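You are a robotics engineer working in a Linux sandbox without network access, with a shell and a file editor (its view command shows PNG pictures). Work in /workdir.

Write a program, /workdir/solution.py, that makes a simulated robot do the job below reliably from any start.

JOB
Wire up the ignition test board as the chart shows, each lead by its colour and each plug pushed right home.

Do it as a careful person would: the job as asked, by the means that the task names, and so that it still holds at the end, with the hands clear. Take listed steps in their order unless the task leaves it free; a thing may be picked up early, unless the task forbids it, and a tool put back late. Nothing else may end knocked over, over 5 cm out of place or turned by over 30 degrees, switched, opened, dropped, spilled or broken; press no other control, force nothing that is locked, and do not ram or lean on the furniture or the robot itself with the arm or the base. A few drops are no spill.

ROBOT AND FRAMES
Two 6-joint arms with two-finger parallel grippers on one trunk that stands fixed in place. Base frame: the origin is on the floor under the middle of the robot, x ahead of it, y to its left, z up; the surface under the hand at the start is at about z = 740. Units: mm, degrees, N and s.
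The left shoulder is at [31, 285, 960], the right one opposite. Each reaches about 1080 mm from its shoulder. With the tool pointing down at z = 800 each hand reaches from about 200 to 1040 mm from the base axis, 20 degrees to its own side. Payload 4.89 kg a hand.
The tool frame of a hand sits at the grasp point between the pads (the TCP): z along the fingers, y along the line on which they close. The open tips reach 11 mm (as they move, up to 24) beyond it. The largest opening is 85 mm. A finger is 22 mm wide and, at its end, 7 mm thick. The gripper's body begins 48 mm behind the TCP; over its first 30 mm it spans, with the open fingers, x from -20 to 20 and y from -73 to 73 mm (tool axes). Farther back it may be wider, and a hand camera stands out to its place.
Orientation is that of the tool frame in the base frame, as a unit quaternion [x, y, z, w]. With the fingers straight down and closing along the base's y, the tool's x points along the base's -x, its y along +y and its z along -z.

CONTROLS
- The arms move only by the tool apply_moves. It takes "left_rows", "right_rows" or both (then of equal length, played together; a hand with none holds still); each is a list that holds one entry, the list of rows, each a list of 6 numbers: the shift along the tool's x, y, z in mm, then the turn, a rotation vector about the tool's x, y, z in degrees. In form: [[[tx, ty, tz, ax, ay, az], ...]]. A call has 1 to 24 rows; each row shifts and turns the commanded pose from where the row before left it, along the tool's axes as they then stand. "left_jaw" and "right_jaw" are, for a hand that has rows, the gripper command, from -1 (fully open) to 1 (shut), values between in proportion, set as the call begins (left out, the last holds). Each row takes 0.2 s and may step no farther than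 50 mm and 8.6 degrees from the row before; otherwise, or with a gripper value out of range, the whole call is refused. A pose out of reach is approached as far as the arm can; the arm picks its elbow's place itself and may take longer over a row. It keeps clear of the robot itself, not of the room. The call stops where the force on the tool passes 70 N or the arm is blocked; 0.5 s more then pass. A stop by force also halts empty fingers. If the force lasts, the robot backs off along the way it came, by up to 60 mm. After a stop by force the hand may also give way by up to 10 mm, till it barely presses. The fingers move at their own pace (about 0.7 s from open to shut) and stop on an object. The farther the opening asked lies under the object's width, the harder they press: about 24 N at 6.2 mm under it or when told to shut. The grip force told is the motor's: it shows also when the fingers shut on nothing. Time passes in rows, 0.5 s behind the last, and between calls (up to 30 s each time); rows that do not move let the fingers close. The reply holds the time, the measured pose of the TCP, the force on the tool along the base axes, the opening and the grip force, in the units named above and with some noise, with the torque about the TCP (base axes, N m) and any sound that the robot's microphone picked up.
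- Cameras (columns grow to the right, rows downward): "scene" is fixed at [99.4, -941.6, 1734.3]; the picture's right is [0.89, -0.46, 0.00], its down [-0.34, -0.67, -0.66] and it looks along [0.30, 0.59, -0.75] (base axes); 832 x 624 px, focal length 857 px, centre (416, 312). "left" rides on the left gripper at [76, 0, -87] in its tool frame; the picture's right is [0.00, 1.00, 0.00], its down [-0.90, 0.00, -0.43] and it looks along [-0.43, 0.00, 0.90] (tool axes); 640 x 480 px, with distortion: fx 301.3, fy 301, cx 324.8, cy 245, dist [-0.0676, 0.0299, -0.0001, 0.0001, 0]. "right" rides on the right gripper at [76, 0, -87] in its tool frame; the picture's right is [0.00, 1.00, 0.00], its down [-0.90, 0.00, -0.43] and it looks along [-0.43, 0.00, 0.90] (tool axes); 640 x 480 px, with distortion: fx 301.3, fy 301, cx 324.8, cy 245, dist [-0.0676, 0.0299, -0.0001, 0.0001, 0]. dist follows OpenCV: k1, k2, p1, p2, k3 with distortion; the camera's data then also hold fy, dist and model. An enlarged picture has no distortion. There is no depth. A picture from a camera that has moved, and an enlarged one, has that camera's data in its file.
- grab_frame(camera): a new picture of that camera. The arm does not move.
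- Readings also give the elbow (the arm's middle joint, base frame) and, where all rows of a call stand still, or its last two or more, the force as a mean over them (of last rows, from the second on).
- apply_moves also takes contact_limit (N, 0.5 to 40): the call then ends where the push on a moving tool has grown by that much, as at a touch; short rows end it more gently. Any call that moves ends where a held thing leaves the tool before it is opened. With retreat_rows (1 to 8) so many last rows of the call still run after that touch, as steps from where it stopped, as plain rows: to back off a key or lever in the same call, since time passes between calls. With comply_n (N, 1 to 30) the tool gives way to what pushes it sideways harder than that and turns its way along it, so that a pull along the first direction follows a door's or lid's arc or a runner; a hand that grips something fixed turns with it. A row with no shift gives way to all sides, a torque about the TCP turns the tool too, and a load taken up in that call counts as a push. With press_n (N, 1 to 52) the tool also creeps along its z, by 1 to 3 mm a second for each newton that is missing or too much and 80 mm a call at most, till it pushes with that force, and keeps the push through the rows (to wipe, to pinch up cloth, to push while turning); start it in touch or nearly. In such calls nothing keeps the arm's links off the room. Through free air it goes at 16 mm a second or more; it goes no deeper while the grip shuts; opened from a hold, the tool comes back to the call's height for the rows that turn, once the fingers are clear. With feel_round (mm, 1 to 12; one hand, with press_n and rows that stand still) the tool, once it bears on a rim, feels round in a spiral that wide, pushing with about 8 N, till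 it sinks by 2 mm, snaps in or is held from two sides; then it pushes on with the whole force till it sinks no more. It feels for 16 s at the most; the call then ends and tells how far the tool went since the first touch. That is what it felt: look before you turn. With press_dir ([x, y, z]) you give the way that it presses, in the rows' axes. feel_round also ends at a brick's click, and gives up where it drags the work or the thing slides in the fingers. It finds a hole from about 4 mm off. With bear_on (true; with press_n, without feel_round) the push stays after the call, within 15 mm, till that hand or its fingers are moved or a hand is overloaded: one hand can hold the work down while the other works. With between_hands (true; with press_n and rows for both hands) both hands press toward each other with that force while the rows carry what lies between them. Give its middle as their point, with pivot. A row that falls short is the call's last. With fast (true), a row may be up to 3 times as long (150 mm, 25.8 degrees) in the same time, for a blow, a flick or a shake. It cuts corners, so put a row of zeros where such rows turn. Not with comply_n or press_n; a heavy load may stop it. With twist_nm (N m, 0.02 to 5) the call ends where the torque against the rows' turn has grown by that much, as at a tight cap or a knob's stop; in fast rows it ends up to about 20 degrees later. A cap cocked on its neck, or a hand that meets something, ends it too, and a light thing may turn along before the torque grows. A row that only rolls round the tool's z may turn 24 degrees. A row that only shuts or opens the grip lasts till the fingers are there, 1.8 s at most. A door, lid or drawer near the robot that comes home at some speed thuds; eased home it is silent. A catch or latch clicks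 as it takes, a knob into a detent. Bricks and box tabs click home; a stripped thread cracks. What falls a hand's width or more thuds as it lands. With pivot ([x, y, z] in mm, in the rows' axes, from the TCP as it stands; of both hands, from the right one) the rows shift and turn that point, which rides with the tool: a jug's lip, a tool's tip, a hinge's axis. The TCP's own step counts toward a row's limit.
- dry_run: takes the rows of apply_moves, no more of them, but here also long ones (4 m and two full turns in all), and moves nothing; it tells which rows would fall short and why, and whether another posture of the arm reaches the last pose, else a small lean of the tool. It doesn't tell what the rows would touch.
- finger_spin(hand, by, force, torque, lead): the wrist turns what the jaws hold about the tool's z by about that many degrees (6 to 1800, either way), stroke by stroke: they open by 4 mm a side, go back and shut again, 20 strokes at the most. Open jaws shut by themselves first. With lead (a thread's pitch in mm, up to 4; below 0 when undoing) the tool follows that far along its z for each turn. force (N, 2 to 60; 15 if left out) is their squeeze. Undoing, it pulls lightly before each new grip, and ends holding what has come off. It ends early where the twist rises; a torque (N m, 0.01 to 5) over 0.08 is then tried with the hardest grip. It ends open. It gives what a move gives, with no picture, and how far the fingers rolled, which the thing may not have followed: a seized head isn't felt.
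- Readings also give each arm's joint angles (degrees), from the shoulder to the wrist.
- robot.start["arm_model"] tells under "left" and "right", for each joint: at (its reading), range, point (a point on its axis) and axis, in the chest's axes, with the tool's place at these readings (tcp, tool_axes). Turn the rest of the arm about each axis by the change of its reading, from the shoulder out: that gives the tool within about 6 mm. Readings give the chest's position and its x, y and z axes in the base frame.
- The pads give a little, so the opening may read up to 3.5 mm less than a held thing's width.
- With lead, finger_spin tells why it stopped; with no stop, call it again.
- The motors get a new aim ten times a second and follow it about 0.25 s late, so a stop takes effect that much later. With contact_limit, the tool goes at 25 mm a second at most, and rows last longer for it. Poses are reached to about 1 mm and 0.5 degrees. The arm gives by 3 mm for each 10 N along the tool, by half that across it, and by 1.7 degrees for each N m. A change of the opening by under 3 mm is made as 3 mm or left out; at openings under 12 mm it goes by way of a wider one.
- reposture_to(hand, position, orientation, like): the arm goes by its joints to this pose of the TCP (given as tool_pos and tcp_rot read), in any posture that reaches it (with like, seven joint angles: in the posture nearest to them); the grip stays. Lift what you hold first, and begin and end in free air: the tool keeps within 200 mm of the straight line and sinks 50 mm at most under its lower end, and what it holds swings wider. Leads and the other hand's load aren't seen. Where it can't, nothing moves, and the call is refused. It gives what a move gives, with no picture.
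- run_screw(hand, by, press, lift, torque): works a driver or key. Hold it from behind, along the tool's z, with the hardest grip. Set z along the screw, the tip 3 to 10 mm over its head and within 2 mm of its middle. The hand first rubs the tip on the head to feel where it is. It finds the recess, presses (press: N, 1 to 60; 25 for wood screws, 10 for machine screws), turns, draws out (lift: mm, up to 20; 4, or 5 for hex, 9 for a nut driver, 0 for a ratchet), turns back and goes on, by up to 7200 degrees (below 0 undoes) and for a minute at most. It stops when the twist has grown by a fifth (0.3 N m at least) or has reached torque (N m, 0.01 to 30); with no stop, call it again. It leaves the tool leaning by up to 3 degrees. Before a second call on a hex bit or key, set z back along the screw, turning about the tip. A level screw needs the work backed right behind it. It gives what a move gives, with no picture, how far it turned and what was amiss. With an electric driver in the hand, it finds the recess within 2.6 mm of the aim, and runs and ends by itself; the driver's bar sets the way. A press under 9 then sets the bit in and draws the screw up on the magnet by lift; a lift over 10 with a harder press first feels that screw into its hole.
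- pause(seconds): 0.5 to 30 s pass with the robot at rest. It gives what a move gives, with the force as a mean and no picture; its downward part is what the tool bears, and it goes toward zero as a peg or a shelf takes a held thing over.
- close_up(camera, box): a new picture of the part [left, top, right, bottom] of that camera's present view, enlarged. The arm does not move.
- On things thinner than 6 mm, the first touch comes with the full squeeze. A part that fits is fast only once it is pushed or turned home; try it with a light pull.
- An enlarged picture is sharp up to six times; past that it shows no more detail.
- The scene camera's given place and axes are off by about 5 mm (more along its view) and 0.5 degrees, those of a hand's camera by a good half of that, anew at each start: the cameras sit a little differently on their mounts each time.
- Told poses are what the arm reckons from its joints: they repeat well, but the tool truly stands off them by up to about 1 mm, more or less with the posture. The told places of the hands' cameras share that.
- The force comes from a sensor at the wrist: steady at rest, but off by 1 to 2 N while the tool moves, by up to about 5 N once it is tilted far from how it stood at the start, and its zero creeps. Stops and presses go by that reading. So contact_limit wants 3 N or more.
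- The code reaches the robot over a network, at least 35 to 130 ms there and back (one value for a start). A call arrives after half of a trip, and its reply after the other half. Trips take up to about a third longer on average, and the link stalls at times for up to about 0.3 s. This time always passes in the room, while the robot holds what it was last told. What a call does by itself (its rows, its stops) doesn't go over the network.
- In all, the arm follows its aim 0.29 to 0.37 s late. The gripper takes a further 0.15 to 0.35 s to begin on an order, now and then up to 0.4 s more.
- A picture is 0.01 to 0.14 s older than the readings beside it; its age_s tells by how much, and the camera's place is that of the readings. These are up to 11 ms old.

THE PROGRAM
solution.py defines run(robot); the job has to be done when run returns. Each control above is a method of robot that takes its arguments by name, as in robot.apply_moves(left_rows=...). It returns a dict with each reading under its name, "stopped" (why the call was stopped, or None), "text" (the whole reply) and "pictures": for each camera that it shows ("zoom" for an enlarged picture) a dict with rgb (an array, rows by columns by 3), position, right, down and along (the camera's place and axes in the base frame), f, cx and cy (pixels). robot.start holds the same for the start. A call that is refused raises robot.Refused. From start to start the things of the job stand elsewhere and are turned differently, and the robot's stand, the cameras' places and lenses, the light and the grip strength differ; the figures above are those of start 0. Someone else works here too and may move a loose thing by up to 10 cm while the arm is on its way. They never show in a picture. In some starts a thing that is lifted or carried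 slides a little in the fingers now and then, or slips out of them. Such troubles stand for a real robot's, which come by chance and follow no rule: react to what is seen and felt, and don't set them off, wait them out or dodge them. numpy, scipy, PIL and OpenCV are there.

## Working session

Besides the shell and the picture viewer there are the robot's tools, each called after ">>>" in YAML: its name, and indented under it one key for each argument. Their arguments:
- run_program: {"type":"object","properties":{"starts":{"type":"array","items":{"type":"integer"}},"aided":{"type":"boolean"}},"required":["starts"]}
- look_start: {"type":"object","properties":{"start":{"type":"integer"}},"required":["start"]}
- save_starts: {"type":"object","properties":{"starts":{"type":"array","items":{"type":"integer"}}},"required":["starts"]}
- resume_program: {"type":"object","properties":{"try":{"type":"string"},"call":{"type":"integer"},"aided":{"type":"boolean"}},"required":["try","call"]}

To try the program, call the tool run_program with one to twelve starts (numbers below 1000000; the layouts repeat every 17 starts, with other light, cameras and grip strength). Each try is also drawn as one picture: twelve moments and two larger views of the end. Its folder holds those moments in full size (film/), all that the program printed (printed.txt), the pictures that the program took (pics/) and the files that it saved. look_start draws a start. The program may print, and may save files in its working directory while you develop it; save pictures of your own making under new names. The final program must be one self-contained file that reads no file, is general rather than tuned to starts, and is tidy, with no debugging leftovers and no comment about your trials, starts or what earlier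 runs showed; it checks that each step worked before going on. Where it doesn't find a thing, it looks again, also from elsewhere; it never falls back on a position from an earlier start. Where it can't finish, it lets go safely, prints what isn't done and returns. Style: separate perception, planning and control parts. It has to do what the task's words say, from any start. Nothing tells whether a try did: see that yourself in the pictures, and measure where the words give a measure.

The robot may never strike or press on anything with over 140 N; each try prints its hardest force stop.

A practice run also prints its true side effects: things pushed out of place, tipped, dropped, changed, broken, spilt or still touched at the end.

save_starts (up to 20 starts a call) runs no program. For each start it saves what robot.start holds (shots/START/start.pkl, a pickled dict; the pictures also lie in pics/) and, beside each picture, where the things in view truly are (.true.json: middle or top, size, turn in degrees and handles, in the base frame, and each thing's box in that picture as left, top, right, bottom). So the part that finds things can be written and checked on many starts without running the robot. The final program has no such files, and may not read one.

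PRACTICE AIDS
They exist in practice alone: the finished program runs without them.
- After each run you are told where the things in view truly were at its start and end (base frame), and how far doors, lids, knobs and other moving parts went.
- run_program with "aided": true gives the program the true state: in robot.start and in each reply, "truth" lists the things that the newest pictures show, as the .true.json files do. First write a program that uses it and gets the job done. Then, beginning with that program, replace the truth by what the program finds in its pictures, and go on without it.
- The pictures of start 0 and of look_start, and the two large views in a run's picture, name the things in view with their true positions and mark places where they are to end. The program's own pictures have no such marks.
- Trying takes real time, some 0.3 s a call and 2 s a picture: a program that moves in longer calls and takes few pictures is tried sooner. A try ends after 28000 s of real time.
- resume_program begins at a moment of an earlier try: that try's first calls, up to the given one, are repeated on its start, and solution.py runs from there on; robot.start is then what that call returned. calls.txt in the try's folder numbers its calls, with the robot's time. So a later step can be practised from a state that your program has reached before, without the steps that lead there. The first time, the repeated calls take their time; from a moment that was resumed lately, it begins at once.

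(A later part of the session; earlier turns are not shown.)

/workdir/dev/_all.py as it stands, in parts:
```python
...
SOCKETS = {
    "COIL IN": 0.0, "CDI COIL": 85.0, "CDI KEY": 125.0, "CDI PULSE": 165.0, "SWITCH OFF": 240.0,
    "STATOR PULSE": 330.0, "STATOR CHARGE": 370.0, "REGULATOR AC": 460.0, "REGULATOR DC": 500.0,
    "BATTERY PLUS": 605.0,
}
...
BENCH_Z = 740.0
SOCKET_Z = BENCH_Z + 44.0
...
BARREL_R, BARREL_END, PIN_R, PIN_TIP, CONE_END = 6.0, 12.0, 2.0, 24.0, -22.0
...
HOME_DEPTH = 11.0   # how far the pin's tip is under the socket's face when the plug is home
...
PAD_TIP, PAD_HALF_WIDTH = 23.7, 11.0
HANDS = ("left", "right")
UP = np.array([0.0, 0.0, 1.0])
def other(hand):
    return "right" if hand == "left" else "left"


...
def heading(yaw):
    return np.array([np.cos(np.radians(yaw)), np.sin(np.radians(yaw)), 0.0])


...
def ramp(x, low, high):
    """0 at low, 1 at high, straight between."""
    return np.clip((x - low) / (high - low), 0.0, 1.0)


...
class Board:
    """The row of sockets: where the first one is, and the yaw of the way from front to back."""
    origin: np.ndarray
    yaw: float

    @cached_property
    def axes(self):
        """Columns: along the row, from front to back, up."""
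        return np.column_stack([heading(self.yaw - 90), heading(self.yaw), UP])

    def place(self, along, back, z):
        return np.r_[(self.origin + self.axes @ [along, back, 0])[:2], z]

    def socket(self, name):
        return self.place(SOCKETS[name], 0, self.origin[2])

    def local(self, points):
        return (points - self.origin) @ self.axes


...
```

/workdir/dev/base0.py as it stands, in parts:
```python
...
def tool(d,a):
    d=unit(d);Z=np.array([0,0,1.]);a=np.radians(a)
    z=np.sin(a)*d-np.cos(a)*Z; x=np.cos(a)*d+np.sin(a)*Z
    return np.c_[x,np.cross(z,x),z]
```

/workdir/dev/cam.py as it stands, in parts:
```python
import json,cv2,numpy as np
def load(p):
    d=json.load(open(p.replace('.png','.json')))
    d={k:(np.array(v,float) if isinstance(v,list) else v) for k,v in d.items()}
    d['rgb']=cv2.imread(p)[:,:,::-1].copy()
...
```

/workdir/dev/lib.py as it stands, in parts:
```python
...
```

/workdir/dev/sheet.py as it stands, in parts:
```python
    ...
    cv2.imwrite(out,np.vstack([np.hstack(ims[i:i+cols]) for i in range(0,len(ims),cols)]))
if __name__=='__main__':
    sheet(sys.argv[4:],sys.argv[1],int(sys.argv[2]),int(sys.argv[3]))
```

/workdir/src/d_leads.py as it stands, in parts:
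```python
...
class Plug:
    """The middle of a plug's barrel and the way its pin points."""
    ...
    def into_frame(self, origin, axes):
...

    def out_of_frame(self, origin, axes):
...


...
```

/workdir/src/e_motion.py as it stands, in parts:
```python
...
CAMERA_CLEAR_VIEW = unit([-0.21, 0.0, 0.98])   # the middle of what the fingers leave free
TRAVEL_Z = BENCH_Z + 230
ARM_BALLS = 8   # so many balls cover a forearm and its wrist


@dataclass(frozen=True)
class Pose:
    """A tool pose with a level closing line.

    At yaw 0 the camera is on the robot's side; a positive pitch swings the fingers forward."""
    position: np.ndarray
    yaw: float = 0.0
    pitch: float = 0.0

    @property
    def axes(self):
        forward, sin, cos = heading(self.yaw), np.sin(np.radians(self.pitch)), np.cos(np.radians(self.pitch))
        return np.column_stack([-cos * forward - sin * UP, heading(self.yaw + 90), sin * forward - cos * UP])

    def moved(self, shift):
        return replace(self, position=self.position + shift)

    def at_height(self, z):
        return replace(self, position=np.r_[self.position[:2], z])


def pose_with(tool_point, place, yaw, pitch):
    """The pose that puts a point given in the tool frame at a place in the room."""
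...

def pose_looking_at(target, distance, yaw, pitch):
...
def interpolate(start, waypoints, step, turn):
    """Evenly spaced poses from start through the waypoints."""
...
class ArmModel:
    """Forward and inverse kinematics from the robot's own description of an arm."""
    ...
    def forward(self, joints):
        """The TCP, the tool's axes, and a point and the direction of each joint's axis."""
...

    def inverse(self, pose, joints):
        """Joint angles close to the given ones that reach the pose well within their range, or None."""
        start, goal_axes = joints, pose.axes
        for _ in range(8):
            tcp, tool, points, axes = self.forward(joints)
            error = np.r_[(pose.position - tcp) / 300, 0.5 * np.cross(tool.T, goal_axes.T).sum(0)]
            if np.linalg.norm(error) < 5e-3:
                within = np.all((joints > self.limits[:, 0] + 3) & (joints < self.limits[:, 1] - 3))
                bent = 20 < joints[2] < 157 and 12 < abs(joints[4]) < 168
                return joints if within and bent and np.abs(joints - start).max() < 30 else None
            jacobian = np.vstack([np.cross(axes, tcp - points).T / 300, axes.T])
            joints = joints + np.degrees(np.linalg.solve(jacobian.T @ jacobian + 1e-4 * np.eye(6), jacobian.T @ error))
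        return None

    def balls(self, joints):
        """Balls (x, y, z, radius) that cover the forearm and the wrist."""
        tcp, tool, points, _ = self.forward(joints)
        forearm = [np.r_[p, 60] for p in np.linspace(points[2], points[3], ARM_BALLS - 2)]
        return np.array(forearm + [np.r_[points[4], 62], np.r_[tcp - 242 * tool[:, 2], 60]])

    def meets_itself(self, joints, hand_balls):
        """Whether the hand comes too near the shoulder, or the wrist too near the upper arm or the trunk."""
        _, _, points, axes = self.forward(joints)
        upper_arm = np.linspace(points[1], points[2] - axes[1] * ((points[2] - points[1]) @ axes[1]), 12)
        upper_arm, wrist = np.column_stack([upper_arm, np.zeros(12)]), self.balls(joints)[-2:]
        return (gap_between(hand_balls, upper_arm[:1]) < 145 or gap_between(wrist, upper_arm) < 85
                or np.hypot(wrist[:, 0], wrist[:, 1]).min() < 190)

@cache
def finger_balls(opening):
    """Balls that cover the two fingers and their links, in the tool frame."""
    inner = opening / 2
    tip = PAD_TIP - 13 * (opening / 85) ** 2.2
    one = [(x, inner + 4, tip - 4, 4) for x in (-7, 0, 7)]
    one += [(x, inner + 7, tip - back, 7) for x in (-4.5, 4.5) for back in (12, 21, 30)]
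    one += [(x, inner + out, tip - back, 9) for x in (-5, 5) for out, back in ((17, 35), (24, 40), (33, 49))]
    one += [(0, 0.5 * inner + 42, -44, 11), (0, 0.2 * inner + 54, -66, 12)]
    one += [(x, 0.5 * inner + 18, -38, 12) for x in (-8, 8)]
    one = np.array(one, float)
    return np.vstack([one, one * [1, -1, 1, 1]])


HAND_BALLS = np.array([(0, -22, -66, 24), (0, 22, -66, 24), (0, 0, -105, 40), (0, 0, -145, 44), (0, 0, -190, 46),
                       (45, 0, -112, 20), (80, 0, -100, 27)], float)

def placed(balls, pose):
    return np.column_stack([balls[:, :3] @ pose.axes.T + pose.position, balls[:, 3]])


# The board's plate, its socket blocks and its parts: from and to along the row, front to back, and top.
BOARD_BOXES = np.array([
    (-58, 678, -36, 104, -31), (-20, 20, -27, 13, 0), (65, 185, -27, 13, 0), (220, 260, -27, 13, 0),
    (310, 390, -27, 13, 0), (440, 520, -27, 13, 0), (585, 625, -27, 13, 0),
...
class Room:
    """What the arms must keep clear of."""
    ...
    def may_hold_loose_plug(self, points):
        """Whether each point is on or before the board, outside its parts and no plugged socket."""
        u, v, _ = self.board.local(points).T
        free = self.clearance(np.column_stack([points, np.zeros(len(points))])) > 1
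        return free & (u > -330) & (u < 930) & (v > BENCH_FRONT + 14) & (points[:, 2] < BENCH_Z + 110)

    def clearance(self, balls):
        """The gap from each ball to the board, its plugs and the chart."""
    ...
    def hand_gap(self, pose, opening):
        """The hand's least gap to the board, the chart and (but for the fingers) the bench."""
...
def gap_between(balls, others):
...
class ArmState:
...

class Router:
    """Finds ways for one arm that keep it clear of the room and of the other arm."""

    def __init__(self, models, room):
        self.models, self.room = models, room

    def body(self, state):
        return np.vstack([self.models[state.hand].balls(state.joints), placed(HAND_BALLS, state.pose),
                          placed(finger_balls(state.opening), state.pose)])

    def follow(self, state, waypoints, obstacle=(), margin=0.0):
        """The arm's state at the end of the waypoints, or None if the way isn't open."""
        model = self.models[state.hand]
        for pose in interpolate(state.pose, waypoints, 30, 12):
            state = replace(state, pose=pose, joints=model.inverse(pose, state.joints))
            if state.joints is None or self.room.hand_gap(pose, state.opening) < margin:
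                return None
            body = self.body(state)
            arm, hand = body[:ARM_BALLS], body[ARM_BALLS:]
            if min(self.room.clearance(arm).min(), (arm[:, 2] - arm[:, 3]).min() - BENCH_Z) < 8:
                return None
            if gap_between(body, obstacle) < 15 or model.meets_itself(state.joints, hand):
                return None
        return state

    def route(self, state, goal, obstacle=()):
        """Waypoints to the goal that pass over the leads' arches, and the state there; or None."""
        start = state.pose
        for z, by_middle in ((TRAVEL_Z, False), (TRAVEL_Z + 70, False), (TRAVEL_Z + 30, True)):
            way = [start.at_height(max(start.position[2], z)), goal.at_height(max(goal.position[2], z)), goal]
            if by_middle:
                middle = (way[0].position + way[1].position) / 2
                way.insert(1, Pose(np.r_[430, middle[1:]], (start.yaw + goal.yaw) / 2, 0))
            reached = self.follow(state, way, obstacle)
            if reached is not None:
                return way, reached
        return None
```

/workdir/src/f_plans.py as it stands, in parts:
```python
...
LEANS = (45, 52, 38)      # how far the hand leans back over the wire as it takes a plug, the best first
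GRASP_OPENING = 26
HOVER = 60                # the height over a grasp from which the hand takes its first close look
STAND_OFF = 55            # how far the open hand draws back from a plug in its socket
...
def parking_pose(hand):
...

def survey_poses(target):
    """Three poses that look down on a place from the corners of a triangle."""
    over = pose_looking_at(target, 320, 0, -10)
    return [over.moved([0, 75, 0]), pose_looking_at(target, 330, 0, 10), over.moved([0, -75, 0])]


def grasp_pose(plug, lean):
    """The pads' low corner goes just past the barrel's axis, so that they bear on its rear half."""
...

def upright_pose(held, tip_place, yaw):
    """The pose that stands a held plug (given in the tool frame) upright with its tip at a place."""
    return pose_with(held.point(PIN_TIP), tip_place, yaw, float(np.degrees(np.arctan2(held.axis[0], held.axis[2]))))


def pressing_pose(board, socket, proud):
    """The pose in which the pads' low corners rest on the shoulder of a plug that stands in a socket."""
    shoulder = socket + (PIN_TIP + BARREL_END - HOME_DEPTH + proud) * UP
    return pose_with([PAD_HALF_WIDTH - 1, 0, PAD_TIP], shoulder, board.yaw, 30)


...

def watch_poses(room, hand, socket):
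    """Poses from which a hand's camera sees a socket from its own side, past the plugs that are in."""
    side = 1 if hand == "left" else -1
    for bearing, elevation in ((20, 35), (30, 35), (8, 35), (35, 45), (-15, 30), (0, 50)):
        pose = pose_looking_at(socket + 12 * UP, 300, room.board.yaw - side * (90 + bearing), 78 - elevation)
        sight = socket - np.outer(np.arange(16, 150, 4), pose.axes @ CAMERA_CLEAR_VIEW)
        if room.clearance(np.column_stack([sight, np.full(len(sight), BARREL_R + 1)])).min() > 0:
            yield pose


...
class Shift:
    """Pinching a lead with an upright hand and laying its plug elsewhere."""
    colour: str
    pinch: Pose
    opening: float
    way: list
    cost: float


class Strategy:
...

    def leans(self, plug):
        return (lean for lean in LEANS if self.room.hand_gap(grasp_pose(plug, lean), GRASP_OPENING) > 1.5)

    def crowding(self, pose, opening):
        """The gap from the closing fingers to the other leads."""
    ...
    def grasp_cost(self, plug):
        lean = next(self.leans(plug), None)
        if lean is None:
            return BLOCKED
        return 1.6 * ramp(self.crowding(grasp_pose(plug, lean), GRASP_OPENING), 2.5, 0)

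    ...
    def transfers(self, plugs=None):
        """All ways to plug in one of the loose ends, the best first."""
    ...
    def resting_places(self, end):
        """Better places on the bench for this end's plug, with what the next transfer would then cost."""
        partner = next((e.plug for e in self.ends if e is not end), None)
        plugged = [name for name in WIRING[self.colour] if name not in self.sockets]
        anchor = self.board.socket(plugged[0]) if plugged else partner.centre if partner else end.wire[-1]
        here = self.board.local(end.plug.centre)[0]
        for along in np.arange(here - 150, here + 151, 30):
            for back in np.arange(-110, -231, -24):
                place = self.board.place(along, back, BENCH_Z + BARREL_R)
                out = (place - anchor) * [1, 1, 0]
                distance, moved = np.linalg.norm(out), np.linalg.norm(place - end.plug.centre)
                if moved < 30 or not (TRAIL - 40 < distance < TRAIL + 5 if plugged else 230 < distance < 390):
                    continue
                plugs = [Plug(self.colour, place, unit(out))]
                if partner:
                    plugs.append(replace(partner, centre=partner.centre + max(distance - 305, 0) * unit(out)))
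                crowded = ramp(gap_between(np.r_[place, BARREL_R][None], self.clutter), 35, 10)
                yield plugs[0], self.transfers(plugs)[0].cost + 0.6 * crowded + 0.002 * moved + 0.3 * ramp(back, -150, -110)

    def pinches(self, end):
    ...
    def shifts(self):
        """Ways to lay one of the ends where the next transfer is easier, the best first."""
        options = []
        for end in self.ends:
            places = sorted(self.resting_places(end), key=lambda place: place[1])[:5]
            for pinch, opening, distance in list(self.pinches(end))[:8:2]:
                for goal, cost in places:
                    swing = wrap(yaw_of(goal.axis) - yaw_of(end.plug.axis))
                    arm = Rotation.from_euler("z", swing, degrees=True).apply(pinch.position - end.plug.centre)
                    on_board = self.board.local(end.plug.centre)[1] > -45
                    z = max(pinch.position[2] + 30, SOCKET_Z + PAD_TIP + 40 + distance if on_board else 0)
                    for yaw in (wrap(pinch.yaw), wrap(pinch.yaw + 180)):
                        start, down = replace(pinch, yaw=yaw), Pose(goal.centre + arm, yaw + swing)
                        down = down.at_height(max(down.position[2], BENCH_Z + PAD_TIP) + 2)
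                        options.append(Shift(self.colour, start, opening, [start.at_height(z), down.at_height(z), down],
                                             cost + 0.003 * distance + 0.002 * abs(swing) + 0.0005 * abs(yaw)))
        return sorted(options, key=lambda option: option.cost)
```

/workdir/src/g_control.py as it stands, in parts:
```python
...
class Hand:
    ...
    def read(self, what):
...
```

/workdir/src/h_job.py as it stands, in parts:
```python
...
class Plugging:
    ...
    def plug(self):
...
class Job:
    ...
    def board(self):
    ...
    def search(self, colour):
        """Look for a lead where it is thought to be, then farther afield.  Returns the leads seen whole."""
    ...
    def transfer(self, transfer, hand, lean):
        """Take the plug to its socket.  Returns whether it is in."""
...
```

```bash
cd /workdir/dev; cat > t_meet.py <<'E'
from lib import *
import re
for run in sorted(glob.glob('../runs/010_*')):
    rec=pickle.load(open(run+'/rec.pkl','rb')); s=rec[0][2]
    M={h:ArmModel(s['arm_model'][h],np.array(s['chest position'])) for h in HANDS}
    def parts(q,h):
        j=np.array(q[h+'_joint angles'])[M[h].moving]; tcp,tool,P,ax=M[h].forward(j)
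        b=P[2]-ax[1]*((P[2]-P[1])@ax[1]); B=M[h].balls(j)
        pl=lambda x:np.c_[x[:,:3]@tool.T+tcp,x[:,3]]
        return dict(sh=np.c_[P[:2],[75,75]],up=np.c_[np.linspace(P[1],b,8),[60]*8],fore=B[:6],wrist=B[6:],hand=pl(HAND_BALLS),fing=pl(finger_balls(round(q[h+'_opening'])))) 
    lo=[]
    for i,(n,k,q) in enumerate(rec):
        if n!='apply_moves': continue
        L,Rr=parts(q,'left'),parts(q,'right')
        g=sorted((gap_between(L[a],Rr[b]),a,b) for a in L for b in Rr)
        m=re.search(r'(\w+) hand out of reach.*would meet (the [\w\' ]+); short by ([\d.]+)',q['text'])
        if m: print(run[-6:],i,m.groups(),[(round(x),a,b) for x,a,b in g[:2]],np.round(q[m.group(1)+'_tool_pos']))
        else: lo.append((round(g[0][0]),g[0][1],g[0][2],i))
    print('  ok lowest',sorted(lo)[:4])
E
python t_meet.py | cut -c1-170 | head -60
```

```text
start1 42 ('left', 'the other arm', '3.0') [(7, 'wrist', 'sh'), (12, 'wrist', 'up')] [ 402. -211.  846.]
start1 96 ('left', 'the other arm', '18.0') [(5, 'wrist', 'sh'), (9, 'wrist', 'up')] [ 396. -269.  846.]
start1 116 ('left', 'the other arm', '18.0') [(8, 'wrist', 'sh'), (11, 'wrist', 'up')] [ 393. -272.  848.]
start1 225 ('right', 'the other arm', '9.0') [(1, 'up', 'wrist'), (2, 'sh', 'wrist')] [410. 255. 846.]
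start1 272 ('right', 'the other arm', '8.0') [(12, 'sh', 'wrist'), (16, 'up', 'wrist')] [402. 191. 845.]
start1 353 ('left', 'the other arm', '4.0') [(10, 'sh', 'wrist'), (21, 'up', 'wrist')] [461. 420. 997.]
start1 354 ('right', 'the other arm', '23.0') [(10, 'sh', 'wrist'), (21, 'up', 'wrist')] [421. 216. 848.]
start1 373 ('right', 'the other arm', '1.0') [(1, 'up', 'wrist'), (2, 'sh', 'wrist')] [408. 298. 848.]
  ok lowest [(1, 'up', 'wrist', 226), (1, 'up', 'wrist', 374), (5, 'wrist', 'sh', 97), (7, 'wrist', 'sh', 43)]
start2 206 ('right', 'the other arm', '3.0') [(4, 'sh', 'wrist'), (10, 'up', 'wrist')] [400. 225. 848.]
start2 317 ('right', 'the other arm', '14.0') [(10, 'up', 'hand'), (28, 'sh', 'hand')] [301. 260. 978.]
start2 377 ('left', 'the other arm', '7.0') [(-1, 'wrist', 'up'), (8, 'wrist', 'sh')] [ 375. -320.  850.]
start2 418 ('left', 'the other arm', '5.0') [(7, 'wrist', 'up'), (12, 'wrist', 'sh')] [ 377. -299.  849.]
start2 492 ('right', 'the other arm', '1.0') [(10, 'sh', 'wrist'), (15, 'up', 'wrist')] [409. 215. 846.]
start2 544 ('right', 'the other arm', '10.0') [(15, 'sh', 'wrist'), (23, 'up', 'wrist')] [425. 215. 837.]
start2 547 ('left', 'the other arm', '12.0') [(11, 'sh', 'wrist'), (24, 'up', 'wrist')] [512. 354. 976.]
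start2 548 ('right', 'the other arm', '23.0') [(11, 'sh', 'wrist'), (24, 'up', 'wrist')] [425. 215. 837.]
  ok lowest [(-6, 'fing', 'fing', 551), (-3, 'fing', 'hand', 552), (0, 'wrist', 'up', 378), (4, 'sh', 'wrist', 207)]
start3 234 ('left', 'the other arm', '35.0') [(60, 'fing', 'sh'), (75, 'fing', 'up')] [ 250. -191.  978.]
start3 244 ('left', 'the other arm', '43.0') [(12, 'fing', 'sh'), (27, 'fing', 'up')] [ 240. -238.  972.]
start3 245 ('left', 'the other arm', '8.0') [(13, 'fing', 'sh'), (28, 'fing', 'up')] [ 240. -238.  985.]
start3 270 ('left', 'the other arm', '11.0') [(10, 'fing', 'sh'), (25, 'fing', 'up')] [ 241. -249.  975.]
start3 271 ('left', 'the other arm', '10.0') [(11, 'fing', 'sh'), (26, 'fing', 'up')] [ 242. -249.  984.]
start3 328 ('left', 'the other arm', '13.0') [(8, 'sh', 'wrist'), (21, 'up', 'wrist')] [ 397.  499. 1023.]
start3 329 ('right', 'the other arm', '23.0') [(8, 'sh', 'wrist'), (21, 'up', 'wrist')] [421. 215. 844.]
start3 349 ('right', 'the other arm', '8.0') [(0, 'up', 'wrist'), (5, 'sh', 'wrist')] [387. 318. 849.]
start3 393 ('right', 'the other arm', '9.0') [(1, 'up', 'wrist'), (8, 'sh', 'wrist')] [381. 307. 849.]
start3 416 ('right', 'the other arm', '16.0') [(7, 'sh', 'hand'), (22, 'up', 'hand')] [321. 295. 817.]
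start3 417 ('right', 'the other arm', '38.0') [(7, 'sh', 'hand'), (22, 'up', 'hand')] [321. 295. 817.]
start3 418 ('right', 'the other arm', '38.0') [(7, 'sh', 'hand'), (22, 'up', 'hand')] [321. 295. 817.]
start3 419 ('right', 'the other arm', '38.0') [(7, 'sh', 'hand'), (22, 'up', 'hand')] [321. 295. 817.]
start3 420 ('right', 'the other arm', '38.0') [(7, 'sh', 'hand'), (22, 'up', 'hand')] [321. 295. 817.]
start3 421 ('right', 'the other arm', '38.0') [(7, 'sh', 'hand'), (22, 'up', 'hand')] [321. 295. 817.]
start3 422 ('right', 'the other arm', '38.0') [(7, 'sh', 'hand'), (22, 'up', 'hand')] [321. 295. 817.]
start3 423 ('right', 'the other arm', '38.0') [(7, 'sh', 'hand'), (22, 'up', 'hand')] [321. 295. 817.]
start3 424 ('right', 'the other arm', '38.0') [(7, 'sh', 'hand'), (22, 'up', 'hand')] [321. 295. 817.]
start3 425 ('right', 'the other arm', '38.0') [(7, 'sh', 'hand'), (22, 'up', 'hand')] [321. 295. 817.]
start3 426 ('right', 'the other arm', '38.0') [(7, 'sh', 'hand'), (22, 'up', 'hand')] [321. 295. 817.]
start3 427 ('right', 'the other arm', '38.0') [(7, 'sh', 'hand'), (22, 'up', 'hand')] [321. 295. 817.]
start3 428 ('right', 'the other arm', '38.0') [(7, 'sh', 'hand'), (22, 'up', 'hand')] [321. 295. 817.]
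start3 429 ('right', 'the other arm', '38.0') [(7, 'sh', 'hand'), (22, 'up', 'hand')] [321. 295. 817.]
start3 430 ('right', 'the other arm', '38.0') [(7, 'sh', 'hand'), (22, 'up', 'hand')] [321. 295. 817.]
start3 431 ('right', 'the other arm', '38.0') [(7, 'sh', 'hand'), (22, 'up', 'hand')] [321. 295. 817.]
start3 432 ('right', 'the other arm', '38.0') [(7, 'sh', 'hand'), (22, 'up', 'hand')] [321. 295. 817.]
start3 433 ('right', 'the other arm', '38.0') [(7, 'sh', 'hand'), (22, 'up', 'hand')] [321. 295. 817.]
start3 434 ('right', 'the other arm', '38.0') [(7, 'sh', 'hand'), (22, 'up', 'hand')] [321. 295. 817.]
start3 435 ('right', 'the other arm', '38.0') [(7, 'sh', 'hand'), (22, 'up', 'hand')] [321. 295. 817.]
start3 436 ('right', 'the other arm', '38.0') [(7, 'sh', 'hand'), (22, 'up', 'hand')] [321. 295. 817.]
start3 437 ('right', 'the other arm', '38.0') [(7, 'sh', 'hand'), (22, 'up', 'hand')] [321. 295. 817.]
start3 438 ('right', 'the other arm', '38.0') [(7, 'sh', 'hand'), (22, 'up', 'hand')] [321. 295. 817.]
start3 439 ('right', 'the other arm', '38.0') [(7, 'sh', 'hand'), (22, 'up', 'hand')] [321. 295. 817.]
start3 440 ('right', 'the other arm', '38.0') [(7, 'sh', 'hand'), (22, 'up', 'hand')] [321. 295. 817.]
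start3 441 ('right', 'the other arm', '38.0') [(7, 'sh', 'hand'), (22, 'up', 'hand')] [321. 295. 817.]
start3 442 ('right', 'the other arm', '38.0') [(7, 'sh', 'hand'), (22, 'up', 'hand')] [321. 295. 817.]
start3 443 ('right', 'the other arm', '38.0') [(7, 'sh', 'hand'), (22, 'up', 'hand')] [321. 295. 817.]
start3 444 ('right', 'the other arm', '38.0') [(7, 'sh', 'hand'), (22, 'up', 'hand')] [321. 295. 817.]
start3 445 ('right', 'the other arm', '38.0') [(7, 'sh', 'hand'), (22, 'up', 'hand')] [321. 295. 817.]
start3 446 ('right', 'the other arm', '38.0') [(7, 'sh', 'hand'), (22, 'up', 'hand')] [321. 295. 817.]
start3 447 ('right', 'the other arm', '38.0') [(7, 'sh', 'hand'), (22, 'up', 'hand')] [321. 295. 817.]
start3 448 ('right', 'the other arm', '38.0') [(7, 'sh', 'hand'), (22, 'up', 'hand')] [321. 295. 817.]Traceback (most recent call last):
  File "/workdir/dev/t_meet.py", line 17, in <module>
    if m: print(run[-6:],i,m.groups(),[(round(x),a,b) for x,a,b in g[:2]],np.round(q[m.group(1)+'_tool_pos']))
          ~~~~~^^^^^^^^^^^^^^^^^^^^^^^^^^^^^^^^^^^^^^^^^^^^^^^^^^^^^^^^^^^^^^^^^^^^^^^^^^^^^^^^^^^^^^^^^^^^^^^
BrokenPipeError: [Errno 32] Broken pipe
```

```bash
cd /workdir; cat > dev/g.sh <<'E'
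#!/bin/bash
# compact story of a run
grep "TRANSFER\|SHIFT\|NOHAND\|STOP\|PHANTOM\|LAY\|INSPECT\|TXT\|PRESS\|Trace\|Error" /workdir/runs/$1/log.txt | grep -v "heard: snap\|TXT stopped" | sed 's/hand out of reach, approached as far as the arm can: row [0-9, ]*(row [0-9]*://; s/stopped in row [0-9]* //; s/; the commanded.*//; s/  */ /g' | cut -c1-125 | awk '{k=$4$5$6; if($5=="->"){printf "   => %s\n",$6} else if(k!=p||$4=="TRANSFER")print; p=k}' | sed ':a;N;$!ba;s/\n   =>/ =>/g'
E
chmod +x dev/g.sh; dev/g.sh 010_start2 | head -60; echo; dev/g.sh 010_start9
```

```text
[31 t51 p15] TRANSFER green [ 545.9 -207. 6.8] yaw-92 tilt0 s0.63 STATOR CHARGE cost0.34 right 45 => True
[72 t111 p29] TRANSFER green [ 241.9 -157.5 7.6] yaw161 tilt4 s0.59 REGULATOR AC cost0.00 right 45 => True
[115 t174 p46] TRANSFER black [ -68.8 -103.7 6.8] yaw89 tilt0 s0.47 CDI KEY cost0.54 right 45 => True
[157 t242 p59] TRANSFER black [ 244.3 -117.5 6.8] yaw-106 tilt0 s0.50 SWITCH OFF cost0.00 left 45 => True
[195 t300 p71] TRANSFER yellow [ 28.4 -146.3 8.4] yaw90 tilt8 s0.48 CDI COIL cost0.93 right 45
[206 t325 p74] TXT right the arm would meet the other arm; short by 3.0 mm and 5 => False
[224 t360 p78] SHIFT blue [178.5 -99.7 -19.6] open 25 to [ 238.5 -158. -17.6] yaw-86>-90 cost0.41
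[230 t368 p81] TRANSFER blue [ -71.2 -149.7 7. ] yaw92 tilt0 s0.54 CDI PULSE cost0.19 right 45 => True
[269 t433 p93] TRANSFER blue [ 261.1 -155.4 6.8] yaw178 tilt-0 s0.59 STATOR PULSE cost0.00 right 45 => True
[317 t516 p109] TXT right the arm would meet the other arm; short by 14.0 mm and 
[326 t536 p113] TRANSFER red [ 319.6 -178.6 6.8] yaw84 tilt0 s0.54 REGULATOR DC cost0.21 right 45 => True
[365 t597 p125] TRANSFER red [ 643.2 -156.7 6.8] yaw-164 tilt0 s0.60 BATTERY PLUS cost0.00 left 45
[377 t619 p128] TXT left the arm would meet the other arm; short by 7.0 mm and 4. => False
[386 t634 p131] NOHAND red [ 618.8 -100.1 7.1] yaw159 tilt2 s0.52 BATTERY PLUS
[400 t661 p134] SHIFT red [618.9 -99.4 -19.6] open 25 to [ 588.9 -158. -17.6] yaw-22>30 cost0.25
[406 t668 p137] TRANSFER red [ 591.4 -160.3 6.8] yaw172 tilt0 s0.55 BATTERY PLUS cost0.00 left 38
[418 t689 p140] TXT left the arm would meet the other arm; short by 5.0 mm and 4. => False
[427 t705 p143] NOHAND red [ 625.3 -105.4 7. ] yaw165 tilt1 s0.51 BATTERY PLUS
[443 t737 p146] SHIFT red [ 625.6 -105. -19.6] open 25 to [ 625.6 -158. -17.6] yaw-15>39 cost0.22
[458 t768 p149] SHIFT yellow [ 304.9 -136.4 -19.6] open 25 to [ 334.9 -206. -17.6] yaw42>64 cost0.54
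[480 t803 p156] TRANSFER yellow [ 96.8 -86.9 8.7] yaw93 tilt10 s0.41 CDI COIL cost0.36 right 45
[492 t828 p159] TXT right the arm would meet the other arm; short by 1.0 mm and 4 => False
[509 t862 p162] SHIFT yellow [ 288.4 -172.5 -19.6] open 25 to [ 378.4 -230. -17.6] yaw21>61 cost0.72
[516 t873 p165] TRANSFER yellow [ 378. -228.6 6.9] yaw-119 tilt1 s0.63 CDI COIL cost1.08 right 45
[544 t914 p172] TXT right the arm would meet the other arm; short by 10.0 mm and 0.
[547 t916 p174] TXT left the arm would meet the other arm; short by 12.0 mm and 6.0
[548 t917 p174] TXT right the arm would meet the other arm; short by 23.0 mm and 0. => True
[551 t923 p175] STOP (left hand): the force on the tool passed its limit at 77 N (the readings are from after the stop) (hand
[553 t926 p175] SHIFT yellow [ 83.6 -17.1 44.1] open 16 to [ 135.6 -132.2 6.5] yaw-2>-159 cost0.79
[553 t926 p175] INSPECT ['CDI COIL', 'CDI KEY', 'CDI PULSE', 'SWITCH OFF', 'STATOR PULSE', 'STATOR CHARGE', 'REGULATOR AC', '

[32 t49 p17] TRANSFER black [ -99.3 -182. 5.6] yaw93 tilt0 s0.59 CDI KEY cost0.18 left 45 => True
[72 t111 p30] TRANSFER black [ 232.9 -150.6 6.3] yaw-169 tilt1 s0.50 SWITCH OFF cost0.00 left 45 => True
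[110 t169 p42] TRANSFER blue [ -40. -236.4 5.8] yaw94 tilt-1 s0.64 CDI PULSE cost0.24 left 45 => True
[146 t226 p54] TRANSFER blue [ 284.2 -188. 5.7] yaw-165 tilt0 s0.60 STATOR PULSE cost0.00 right 45 => True
[192 t292 p70] TRANSFER green [ 339.8 -146.1 5.6] yaw90 tilt0 s0.54 REGULATOR AC cost0.56 right 45 => True
[227 t347 p82] TRANSFER green [ 643.6 -122.1 5.7] yaw-139 tilt0 s0.55 STATOR CHARGE cost0.00 right 45 => True
[267 t407 p94] TRANSFER red [387.4 -82.6 6. ] yaw74 tilt-2 s0.50 BATTERY PLUS cost0.21 left 45
[278 t430 p97] TXT left the arm would meet the other arm; short by 9.0 mm and 6. => False
[295 t465 p100] SHIFT red [ 701.9 -173.6 -20.8] open 25 to [ 821.9 -206. -18.8] yaw-2>59 cost0.67
[315 t498 p106] NOHAND red [615.4 -84.1 5.7] yaw98 tilt-1 s0.48 BATTERY PLUS
[315 t498 p106] NOHAND red [ 883. -228.5 5.6] yaw-118 tilt0 s0.64 REGULATOR DC
[329 t524 p109] SHIFT red [ 883.1 -228.6 -20.8] open 25 to [ 853.1 -206. -18.8] yaw62>63 cost0.43
[350 t562 p115] SHIFT yellow [ 24.5 -79.3 -20.8] open 16 to [ -35.9 -152.2 -18.8] yaw86>94 cost0.57
[356 t570 p118] TRANSFER yellow [229.1 -77.2 7.3] yaw-75 tilt9 s0.43 CDI COIL cost0.22 left 45 => True
[396 t631 p130] TRANSFER yellow [ -63.4 -126. 7.1] yaw155 tilt8 s0.43 COIL IN cost0.00 left 45 => True
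[459 t731 p151] SHIFT red [644.1 -64.3 -20.8] open 16 to [ 556.4 -159.7 -18.8] yaw86>65 cost0.47
[465 t739 p154] NOHAND red [ 516.7 -135.8 5.6] yaw80 tilt0 s0.55 BATTERY PLUS
[626 t965 p234] INSPECT []
```

```bash
cd /workdir; python - <<'E'
s=open('src/e_motion.py').read()
a=s.index('    def inverse(self, pose, joints):'); b=s.index('@cache\ndef finger_balls')
s=s[:a]+'''    def inverse(self, pose, joints):
        """Joint angles close to the given ones that reach the pose, or None."""
        start, goal_axes = joints, pose.axes
        for _ in range(8):
            tcp, tool, points, axes = self.forward(joints)
            error = np.r_[(pose.position - tcp) / 300, 0.5 * np.cross(tool.T, goal_axes.T).sum(0)]
            if np.linalg.norm(error) < 5e-3:
                return joints if np.abs(joints - start).max() < 30 else None
            jacobian = np.vstack([np.cross(axes, tcp - points).T / 300, axes.T])
            joints = joints + np.degrees(np.linalg.solve(jacobian.T @ jacobian + 1e-4 * np.eye(6), jacobian.T @ error))
        return None

    def joint_slack(self, joints):
        """How many degrees the joints are from their ends, from a folded or straight elbow and a straight wrist."""
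        return min((joints - self.limits[:, 0]).min() - 3, (self.limits[:, 1] - joints).min() - 3,
                   joints[2] - 20, 157 - joints[2], abs(joints[4]) - 12, 168 - abs(joints[4]))

    def balls(self, joints):
        """Balls (x, y, z, radius) that cover the shoulder, the upper arm, the forearm and the wrist."""
        tcp, tool, points, axes = self.forward(joints)
        elbow = points[2] - axes[1] * ((points[2] - points[1]) @ axes[1])
        parts = ((points[1::-1], 75), (np.linspace(points[1], elbow, 9), 60), (np.linspace(points[2], points[3], 6), 60),
                 ([points[4], tcp - 242 * tool[:, 2]], 61))
        return [np.column_stack([centres, np.full(len(centres), radius)]) for centres, radius in parts]


'''+s[b:]
s=s.replace("ARM_BALLS = 8   # so many balls cover a forearm and its wrist\n","")
s=s.replace("TRAVEL_Z = BENCH_Z + 230\n","TRAVEL_Z = BENCH_Z + 230       # over the arches of the leads that are plugged in\nLOW_TRAVEL_Z = BENCH_Z + 125   # over the leads that lie before the board\n")
a=s.index('class Router:')
s=s[:a]+'''class Router:
    """Finds ways for one arm that keep it clear of the room, of itself and of the other arm."""

    def __init__(self, models, room):
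        self.models, self.room = models, room

    def body(self, state):
        return np.vstack(self.models[state.hand].balls(state.joints) + [hand_balls(state.pose, state.opening)])

    def slacks(self, state, obstacle):
        """The room to spare in each respect; none should be negative."""
        model, hand = self.models[state.hand], hand_balls(state.pose, state.opening)
        shoulder, upper_arm, forearm, wrist = model.balls(state.joints)
        lower_arm = np.vstack([forearm, wrist])
        return np.array([
            model.joint_slack(state.joints),
            self.room.hand_gap(state.pose, state.opening),
            min(self.room.clearance(lower_arm).min(), (lower_arm[:, 2] - lower_arm[:, 3]).min() - BENCH_Z) - 8,
            gap_between(np.vstack([shoulder, upper_arm, lower_arm, hand]), obstacle) - 22,
            gap_between(hand, shoulder[:1]) - 70,
            gap_between(wrist, upper_arm) - 25,
            np.hypot(wrist[:, 0], wrist[:, 1]).min() - 190])

    def follow(self, state, waypoints, obstacle=()):
        """The arm's state at the end of the waypoints, or None if the way isn't open.

        An arm that is already too near to something may go on if it gets no nearer."""
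        least = np.minimum(self.slacks(state, obstacle) - 0.5, 0)
        for pose in interpolate(state.pose, waypoints, 30, 12):
            state = replace(state, pose=pose, joints=self.models[state.hand].inverse(pose, state.joints))
            if state.joints is None or np.any(self.slacks(state, obstacle) < least):
                return None
        return state

    def ways_up(self, pose):
        """Poses by which a hand may rise from a pose, or come down to it, without sweeping through leads."""
        yield pose.at_height(max(pose.position[2], TRAVEL_Z))
        if self.room.board and pose.position[2] < TRAVEL_Z and self.room.board.local(pose.position)[1] < -90:
            yield pose.at_height(max(pose.position[2], LOW_TRAVEL_Z))

    def route(self, state, goal, obstacle=()):
        """Waypoints to the goal that pass over the leads, and the state there; or None."""
        for up in self.ways_up(state.pose):
            risen = self.follow(state, [up], obstacle)
            for down in self.ways_up(goal) if risen else ():
                for across in crossings(up, down):
                    reached = self.follow(risen, across + [down, goal], obstacle)
                    if reached:
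                        return [up] + across + [down, goal], reached
        return None


def crossings(start, goal):
    """Lists of waypoints between two raised poses: straight, higher, or farther from the shoulders."""
    low = [pose for pose in (start, goal) if pose.position[2] < TRAVEL_Z]
    if len(low) != 1:
        yield []
    (x, y, _), yaw = (start.position + goal.position) / 2, (start.yaw + goal.yaw) / 2
    for pose in low:
        yield [Pose(np.array([max(pose.position[0], 340), 0.5 * pose.position[1], TRAVEL_Z]), pose.yaw, 0.5 * pose.pitch)]
    yield [Pose(np.array([max(x, 450), y, TRAVEL_Z + 30]), yaw, 0)]
    yield [Pose(np.r_[max(p.position[0], 450), p.position[1], TRAVEL_Z + 50], p.yaw, 0) for p in (start, goal)]
'''
s=s.replace('''def placed(balls, pose):
    return np.column_stack([balls[:, :3] @ pose.axes.T + pose.position, balls[:, 3]])
''','''def placed(balls, pose):
    return np.column_stack([balls[:, :3] @ pose.axes.T + pose.position, balls[:, 3]])


def hand_balls(pose, opening):
    return placed(np.vstack([HAND_BALLS, finger_balls(opening)]), pose)
''')
s=s.replace('''    @property
    def axes(self):
        forward, sin''','''    @cached_property
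    def axes(self):
        forward, sin''')
open('src/e_motion.py','w').write(s)
f=open('src/f_plans.py').read()
a=f.index('def watch_poses'); b=f.index('@dataclass(frozen=True)\nclass Transfer')
f=f[:a]+'''def watch_poses(room, hand, socket, holder_yaw):
    """Poses from which a hand's camera sees a held plug from its own side, past the plugs that are in."""
    side = 1 if hand == "left" else -1
    for bearing, elevation in ((20, 35), (30, 35), (8, 35), (35, 45), (-15, 30), (0, 50), (-30, 40)):
        pose = pose_looking_at(socket + 12 * UP, 300, holder_yaw - side * (90 + bearing), 78 - elevation)
        sight = socket - np.outer(np.arange(16, 150, 4), pose.axes @ CAMERA_CLEAR_VIEW)
        if room.clearance(np.column_stack([sight, np.full(len(sight), BARREL_R + 1)])).min() > 0:
            yield pose


'''+f[b:]
open('src/f_plans.py','w').write(f)
E
cd dev; cat > t_map.py <<'E'
from lib import *
rec=pickle.load(open('../runs/010_start2/rec.pkl','rb')); s=rec[0][2]
M={h:ArmModel(s['arm_model'][h],np.array(s['chest position'])) for h in HANDS}
def setup(origin):
    room=Room(); room.board=Board(np.array(origin+(784.,)),0.); R=Router(M,room)
    park={h:R.follow(ArmState(h,Pose(M[h].tcp),M[h].rest,26),[parking_pose(h)]) for h in HANDS}
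    return room,R,park
if __name__=='__main__':
  room,R,park=setup((480,300))
  p=Plug('red',np.array([400,0,746.]),heading(90)); g=grasp_pose(p,45); held=p.into_frame(g.position,g.axes)
  for name in ('COIL IN','CDI COIL','CDI KEY','REGULATOR DC','BATTERY PLUS'):
    sock=room.board.socket(name); room.plugged={n:'x' for n in SOCKETS if n!=name}
    for h in HANDS:
        out=[]
        for yaw in (-75,-60,-45,-30,-15,0,15,30,45,60,75):
            top=upright_pose(held,sock+18*UP,yaw); bef=top.moved(-45*heading(yaw)); ob=R.body(park[other(h)])
            r=R.route(replace(park[h],opening=12),bef,ob); st=r and R.follow(r[1],[top,top.moved(-27*UP)],ob)
            if not st: out.append(f'{yaw}:-'); continue
            w=[bool(R.route(park[other(h)],q,R.body(st))) for q in watch_poses(room,other(h),sock,yaw)]
            out.append(f'{yaw}:e{st.joints[2]:.0f}w{sum(w)}/{len(w)}')
        print(name,h,' '.join(out))
E
time python t_map.py
```

```text
COIL IN left -75:e143w4/7 -60:e152w5/7 -45:- -30:- -15:- 0:- 15:- 30:e148w4/7 45:e143w3/7 60:e136w2/7 75:e128w1/7
COIL IN right -75:- -60:- -45:- -30:- -15:- 0:- 15:- 30:e88w5/7 45:e92w5/7 60:e94w4/7 75:e93w3/7
CDI COIL left -75:e145w4/7 -60:e152w5/7 -45:- -30:- -15:- 0:e151w3/3 15:e146w3/4 30:- 45:- 60:- 75:-
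CDI COIL right -75:- -60:- -45:- -30:- -15:- 0:- 15:e98w7/7 30:- 45:- 60:- 75:-
CDI KEY left -75:- -60:- -45:- -30:- -15:- 0:e146w3/3 15:e142w3/4 30:- 45:- 60:- 75:-
CDI KEY right -75:- -60:- -45:- -30:- -15:- 0:e98w3/3 15:e104w2/2 30:- 45:- 60:- 75:-
REGULATOR DC left -75:- -60:- -45:- -30:- -15:e100w7/7 0:e94w7/7 15:- 30:- 45:- 60:- 75:-
REGULATOR DC right -75:- -60:- -45:- -30:- -15:e144w3/4 0:e149w3/3 15:- 30:- 45:- 60:e151w5/7 75:e145w4/7
BATTERY PLUS left -75:- -60:e93w4/7 -45:e91w5/7 -30:e87w5/7 -15:- 0:- 15:- 30:- 45:- 60:- 75:-
BATTERY PLUS right -75:- -60:e136w0/0 -45:e143w0/0 -30:e149w1/1 -15:- 0:- 15:- 30:- 45:- 60:e152w5/7 75:-
real	0m8.340s
user	0m8.433s
sys	0m0.076s
```

```bash
cd /workdir; python - <<'E'
f=open('src/f_plans.py').read()
a=f.index('def pressing_pose'); b=f.index('def watch_poses')
f=f[:a]+'''def pressing_pose(socket, proud, yaw):
    """The pose in which the pads' low corners rest on the shoulder of a plug that stands in a socket."""
    shoulder = socket + (PIN_TIP + BARREL_END - HOME_DEPTH + proud) * UP
    return pose_with([PAD_HALF_WIDTH - 1, 0, PAD_TIP], shoulder, yaw, 30)


def stood_off(pose):
    return pose.moved(-STAND_OFF * pose.axes[:, 2])


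def carry_way(board, pose, held, socket, yaw):
    """From a grasp, low over the bench, to just over the socket; the plug is turned upright on the way."""
    centre = held.out_of_frame(pose.position, pose.axes).centre
    rise = max(30, BENCH_Z + (60 if board.local(centre)[1] < -60 else 115) - centre[2])
    front = socket - 45 * heading(yaw)
    before = upright_pose(held, front + 22 * UP, yaw)
    halfway = np.r_[(centre + front)[:2] / 2, max(centre[2] + rise, SOCKET_Z + 46)]
    turned = pose_with(held.centre, halfway, 0.7 * pose.yaw + 0.3 * yaw, 0.4 * before.pitch)
    return [pose.moved(rise * UP), turned, before, upright_pose(held, socket + 18 * UP, yaw)]


'''+f[b:]
f=f.replace('''    """Three poses that look down on a place from the corners of a triangle."""
    over = pose_looking_at(target, 320, 0, -10)
    return [over.moved([0, 75, 0]), pose_looking_at(target, 330, 0, 10), over.moved([0, -75, 0])]
''','''    """Poses that look down on a place from the corners of a triangle, with stand-ins for each corner."""
    over, beyond = pose_looking_at(target, 320, 0, -10), pose_looking_at(target, 370, 0, -28)
    return [[over.moved([0, 75, 0]), beyond.moved([0, 90, 0])],
            [pose_looking_at(target, 330, 0, 10), beyond],
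            [over.moved([0, -75, 0]), beyond.moved([0, -90, 0])]]
''')
f=f.replace("GRASP_OPENING = 26\n","PLUGGING_YAWS = (0, 15, -15, 30, -30, 45, -45, 60, -60)   # of the hand to the board, the best first\nGRASP_OPENING = 26\n")
f=f.replace('''    way: list
    cost: float
''','''    way: list
    then: Transfer
    cost: float
''')
f=f.replace('''        """Better places on the bench for this end's plug, with what the next transfer would then cost."""''','''        """Other places on the bench for this end's plug, each with the transfer that would follow and its cost."""''')
f=f.replace("        for along in np.arange(here - 150, here + 151, 30):\n","        for along in np.arange(max(here - 180, -130), min(here + 180, 735), 30):\n")
f=f.replace('''                yield plugs[0], self.transfers(plugs)[0].cost + 0.6 * crowded + 0.002 * moved + 0.3 * ramp(back, -150, -110)
''','''                then = self.transfers(plugs)[0]
                yield plugs[0], then, then.cost + 0.6 * crowded + 0.002 * moved + 0.3 * ramp(back, -150, -110)
''')
f=f.replace("key=lambda place: place[1])[:5]","key=lambda place: place[2])[:12]").replace("for goal, cost in places:","for goal, then, cost in places:")
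f=f.replace('''[start.at_height(z), down.at_height(z), down],
                                             cost''','''[start.at_height(z), down.at_height(z), down],
                                             then, cost''')
f=f.replace('''@dataclass(frozen=True)
class Transfer:''','''@dataclass(frozen=True, eq=False)
class Transfer:''')
f=f.replace('''    def leans(self, plug):
        return (lean for lean in LEANS if self.room.hand_gap(grasp_pose(plug, lean), GRASP_OPENING) > 1.5)

''','').replace("next(self.leans(plug), None)","next(free_leans(self.room, plug), None)")
f=f.replace('''def upright_pose(''','''def free_leans(room, plug):
    return (lean for lean in LEANS if room.hand_gap(grasp_pose(plug, lean), GRASP_OPENING) > 1.5)


def upright_pose(''',1)
f=f.rstrip('\n')+'''


@dataclass(frozen=True)
class Manner:
    """Which hand makes a transfer, how it leans over the plug, and its yaw at the socket."""
    hand: str
    lean: float
    yaw: float


class Reach:
    """Finds the hand that can make a whole transfer or shift while the other one is parked."""

    def __init__(self, router, parked):
        self.router, self.room, self.parked = router, router.room, parked
        self.manner = cache(self.find_manner)

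    def arrive(self, hand, pose, opening):
        """The arm's state after it has come down on a pose from its hover, or None."""
        state, obstacle = replace(self.parked[hand], opening=opening), self.router.body(self.parked[other(hand)])
        route = self.router.route(state, pose.moved(HOVER * UP), obstacle)
        return route and self.router.follow(route[1], [pose], obstacle)

    def go_on(self, state, waypoints):
        return state and self.router.follow(state, waypoints, self.router.body(self.parked[other(state.hand)]))

    def can_be_watched(self, state, socket):
        watcher, holder = self.parked[other(state.hand)], self.router.body(state)
        return any(self.router.route(watcher, pose, holder) for pose in watch_poses(self.room, watcher.hand, socket, state.pose.yaw))

    def find_manner(self, transfer):
        board = self.room.board
        socket = board.socket(transfer.socket)
        for lean in free_leans(self.room, transfer.plug):
            grasp = grasp_pose(transfer.plug, lean)
            held = transfer.plug.into_frame(grasp.position, grasp.axes)
            holding = [replace(state, opening=2 * BARREL_R) for hand in hands_for(board, socket)
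                       for state in [self.arrive(hand, grasp, GRASP_OPENING)] if state]
            for yaw in board.yaw + np.array(PLUGGING_YAWS):
                home = upright_pose(held, socket - HOME_DEPTH * UP, yaw)
                for state in holding if self.room.hand_gap(home, 22) > 0 else ():
                    state = self.go_on(state, carry_way(board, grasp, held, socket, yaw))
                    if self.go_on(state, [home, stood_off(home)]) and self.can_be_watched(state, socket):
                        return Manner(state.hand, lean, yaw)
        return None

    def hand_for(self, shift):
        return next((hand for hand in hands_for(self.room.board, shift.pinch.position)
                     if self.go_on(self.arrive(hand, shift.pinch, shift.opening), shift.way)), None)
'''
f=f.replace('''def survey_poses(''','''def hands_for(board, place):
    """The two hands, first the one on whose half of the board the place is."""
    return HANDS if board.local(place)[0] < 300 else HANDS[::-1]


def survey_poses(''')
open('src/f_plans.py','w').write(f+'\n\n')
E
sed -i 's/(u > -330) & (u < 930)/(u > -270) \& (u < 870)/' src/e_motion.py
cd dev; cat > t_map2.py <<'E'
from t_map import *
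room,R,park=setup((480,300)); b=room.board; re=Reach(R,park)
p=Plug('red',np.array([400,0,746.]),heading(90)); g=grasp_pose(p,45); held=p.into_frame(g.position,g.axes)
print([round(room.hand_gap(upright_pose(held,b.socket('CDI KEY')-11*UP,0),o),1) for o in (12,22)])
for yaw in (-90,90):
  print('pin yaw',yaw)
  for v in (-70,-110,-150,-190,-230,-255):
    row=''
    for u in range(-150,760,30):
        g=grasp_pose(Plug('red',b.place(u,v,746),heading(yaw)),45)
        ok=[bool(re.arrive(h,g,26)) for h in HANDS]; row+='.LRB'[ok[0]+2*ok[1]]
    print(v,row)
print('upright')
for v in (-70,-110,-150,-190,-230,-255):
    row=''
    for u in range(-150,760,30):
        ok=[any(re.arrive(h,Pose(b.place(u,v,764),y),26) for y in (90,-90)) for h in HANDS]; row+='.LRB'[ok[0]+2*ok[1]]
    print(v,row)
E
time python t_map2.py
```

```text
[np.float64(5.7), np.float64(6.1)]
pin yaw -90
-70 LLLLL...............B...BB..BBR
-110 LLLLLLLLLBBBBBBBBBBBBBBBBBBBBBB
-150 LL.........RBBBBBBBBBBBBBBBBBBB
-190 ..............BBBBBBBBBBBBRRRR.
-230 ...............BBBBBBBBBBRRR...
-255 ................BBLLL.RRRRRR...
pin yaw 90
-70 LBB...............B...R...RRRRR
-110 BBBBBBBBBBBBBBBBBBBBBBRRRRRRRRR
-150 BBBBBBBBBBBBBBBBBBBL.........RR
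-190 .LLLLBBBBBBBBBBBB..............
-230 ...LLLBBBBBBBBBB...............
-255 ...LLLLLL.RRRBB................
upright
-70 LLLB...............B...BB..BRRR
-110 LLLBBBBBBBBBBBBBBBBBBBBBBBBBRRR
-150 .....BBBBBBBBBBBBBBBBBBBBB.....
-190 .......RBBBBBBBBBBBBBBBL.......
-230 .........BBBBBBBBBBBBB.........
-255 .........RLLLLL.RRRRRL.........
real	1m6.980s
user	1m6.523s
sys	0m0.087s
```

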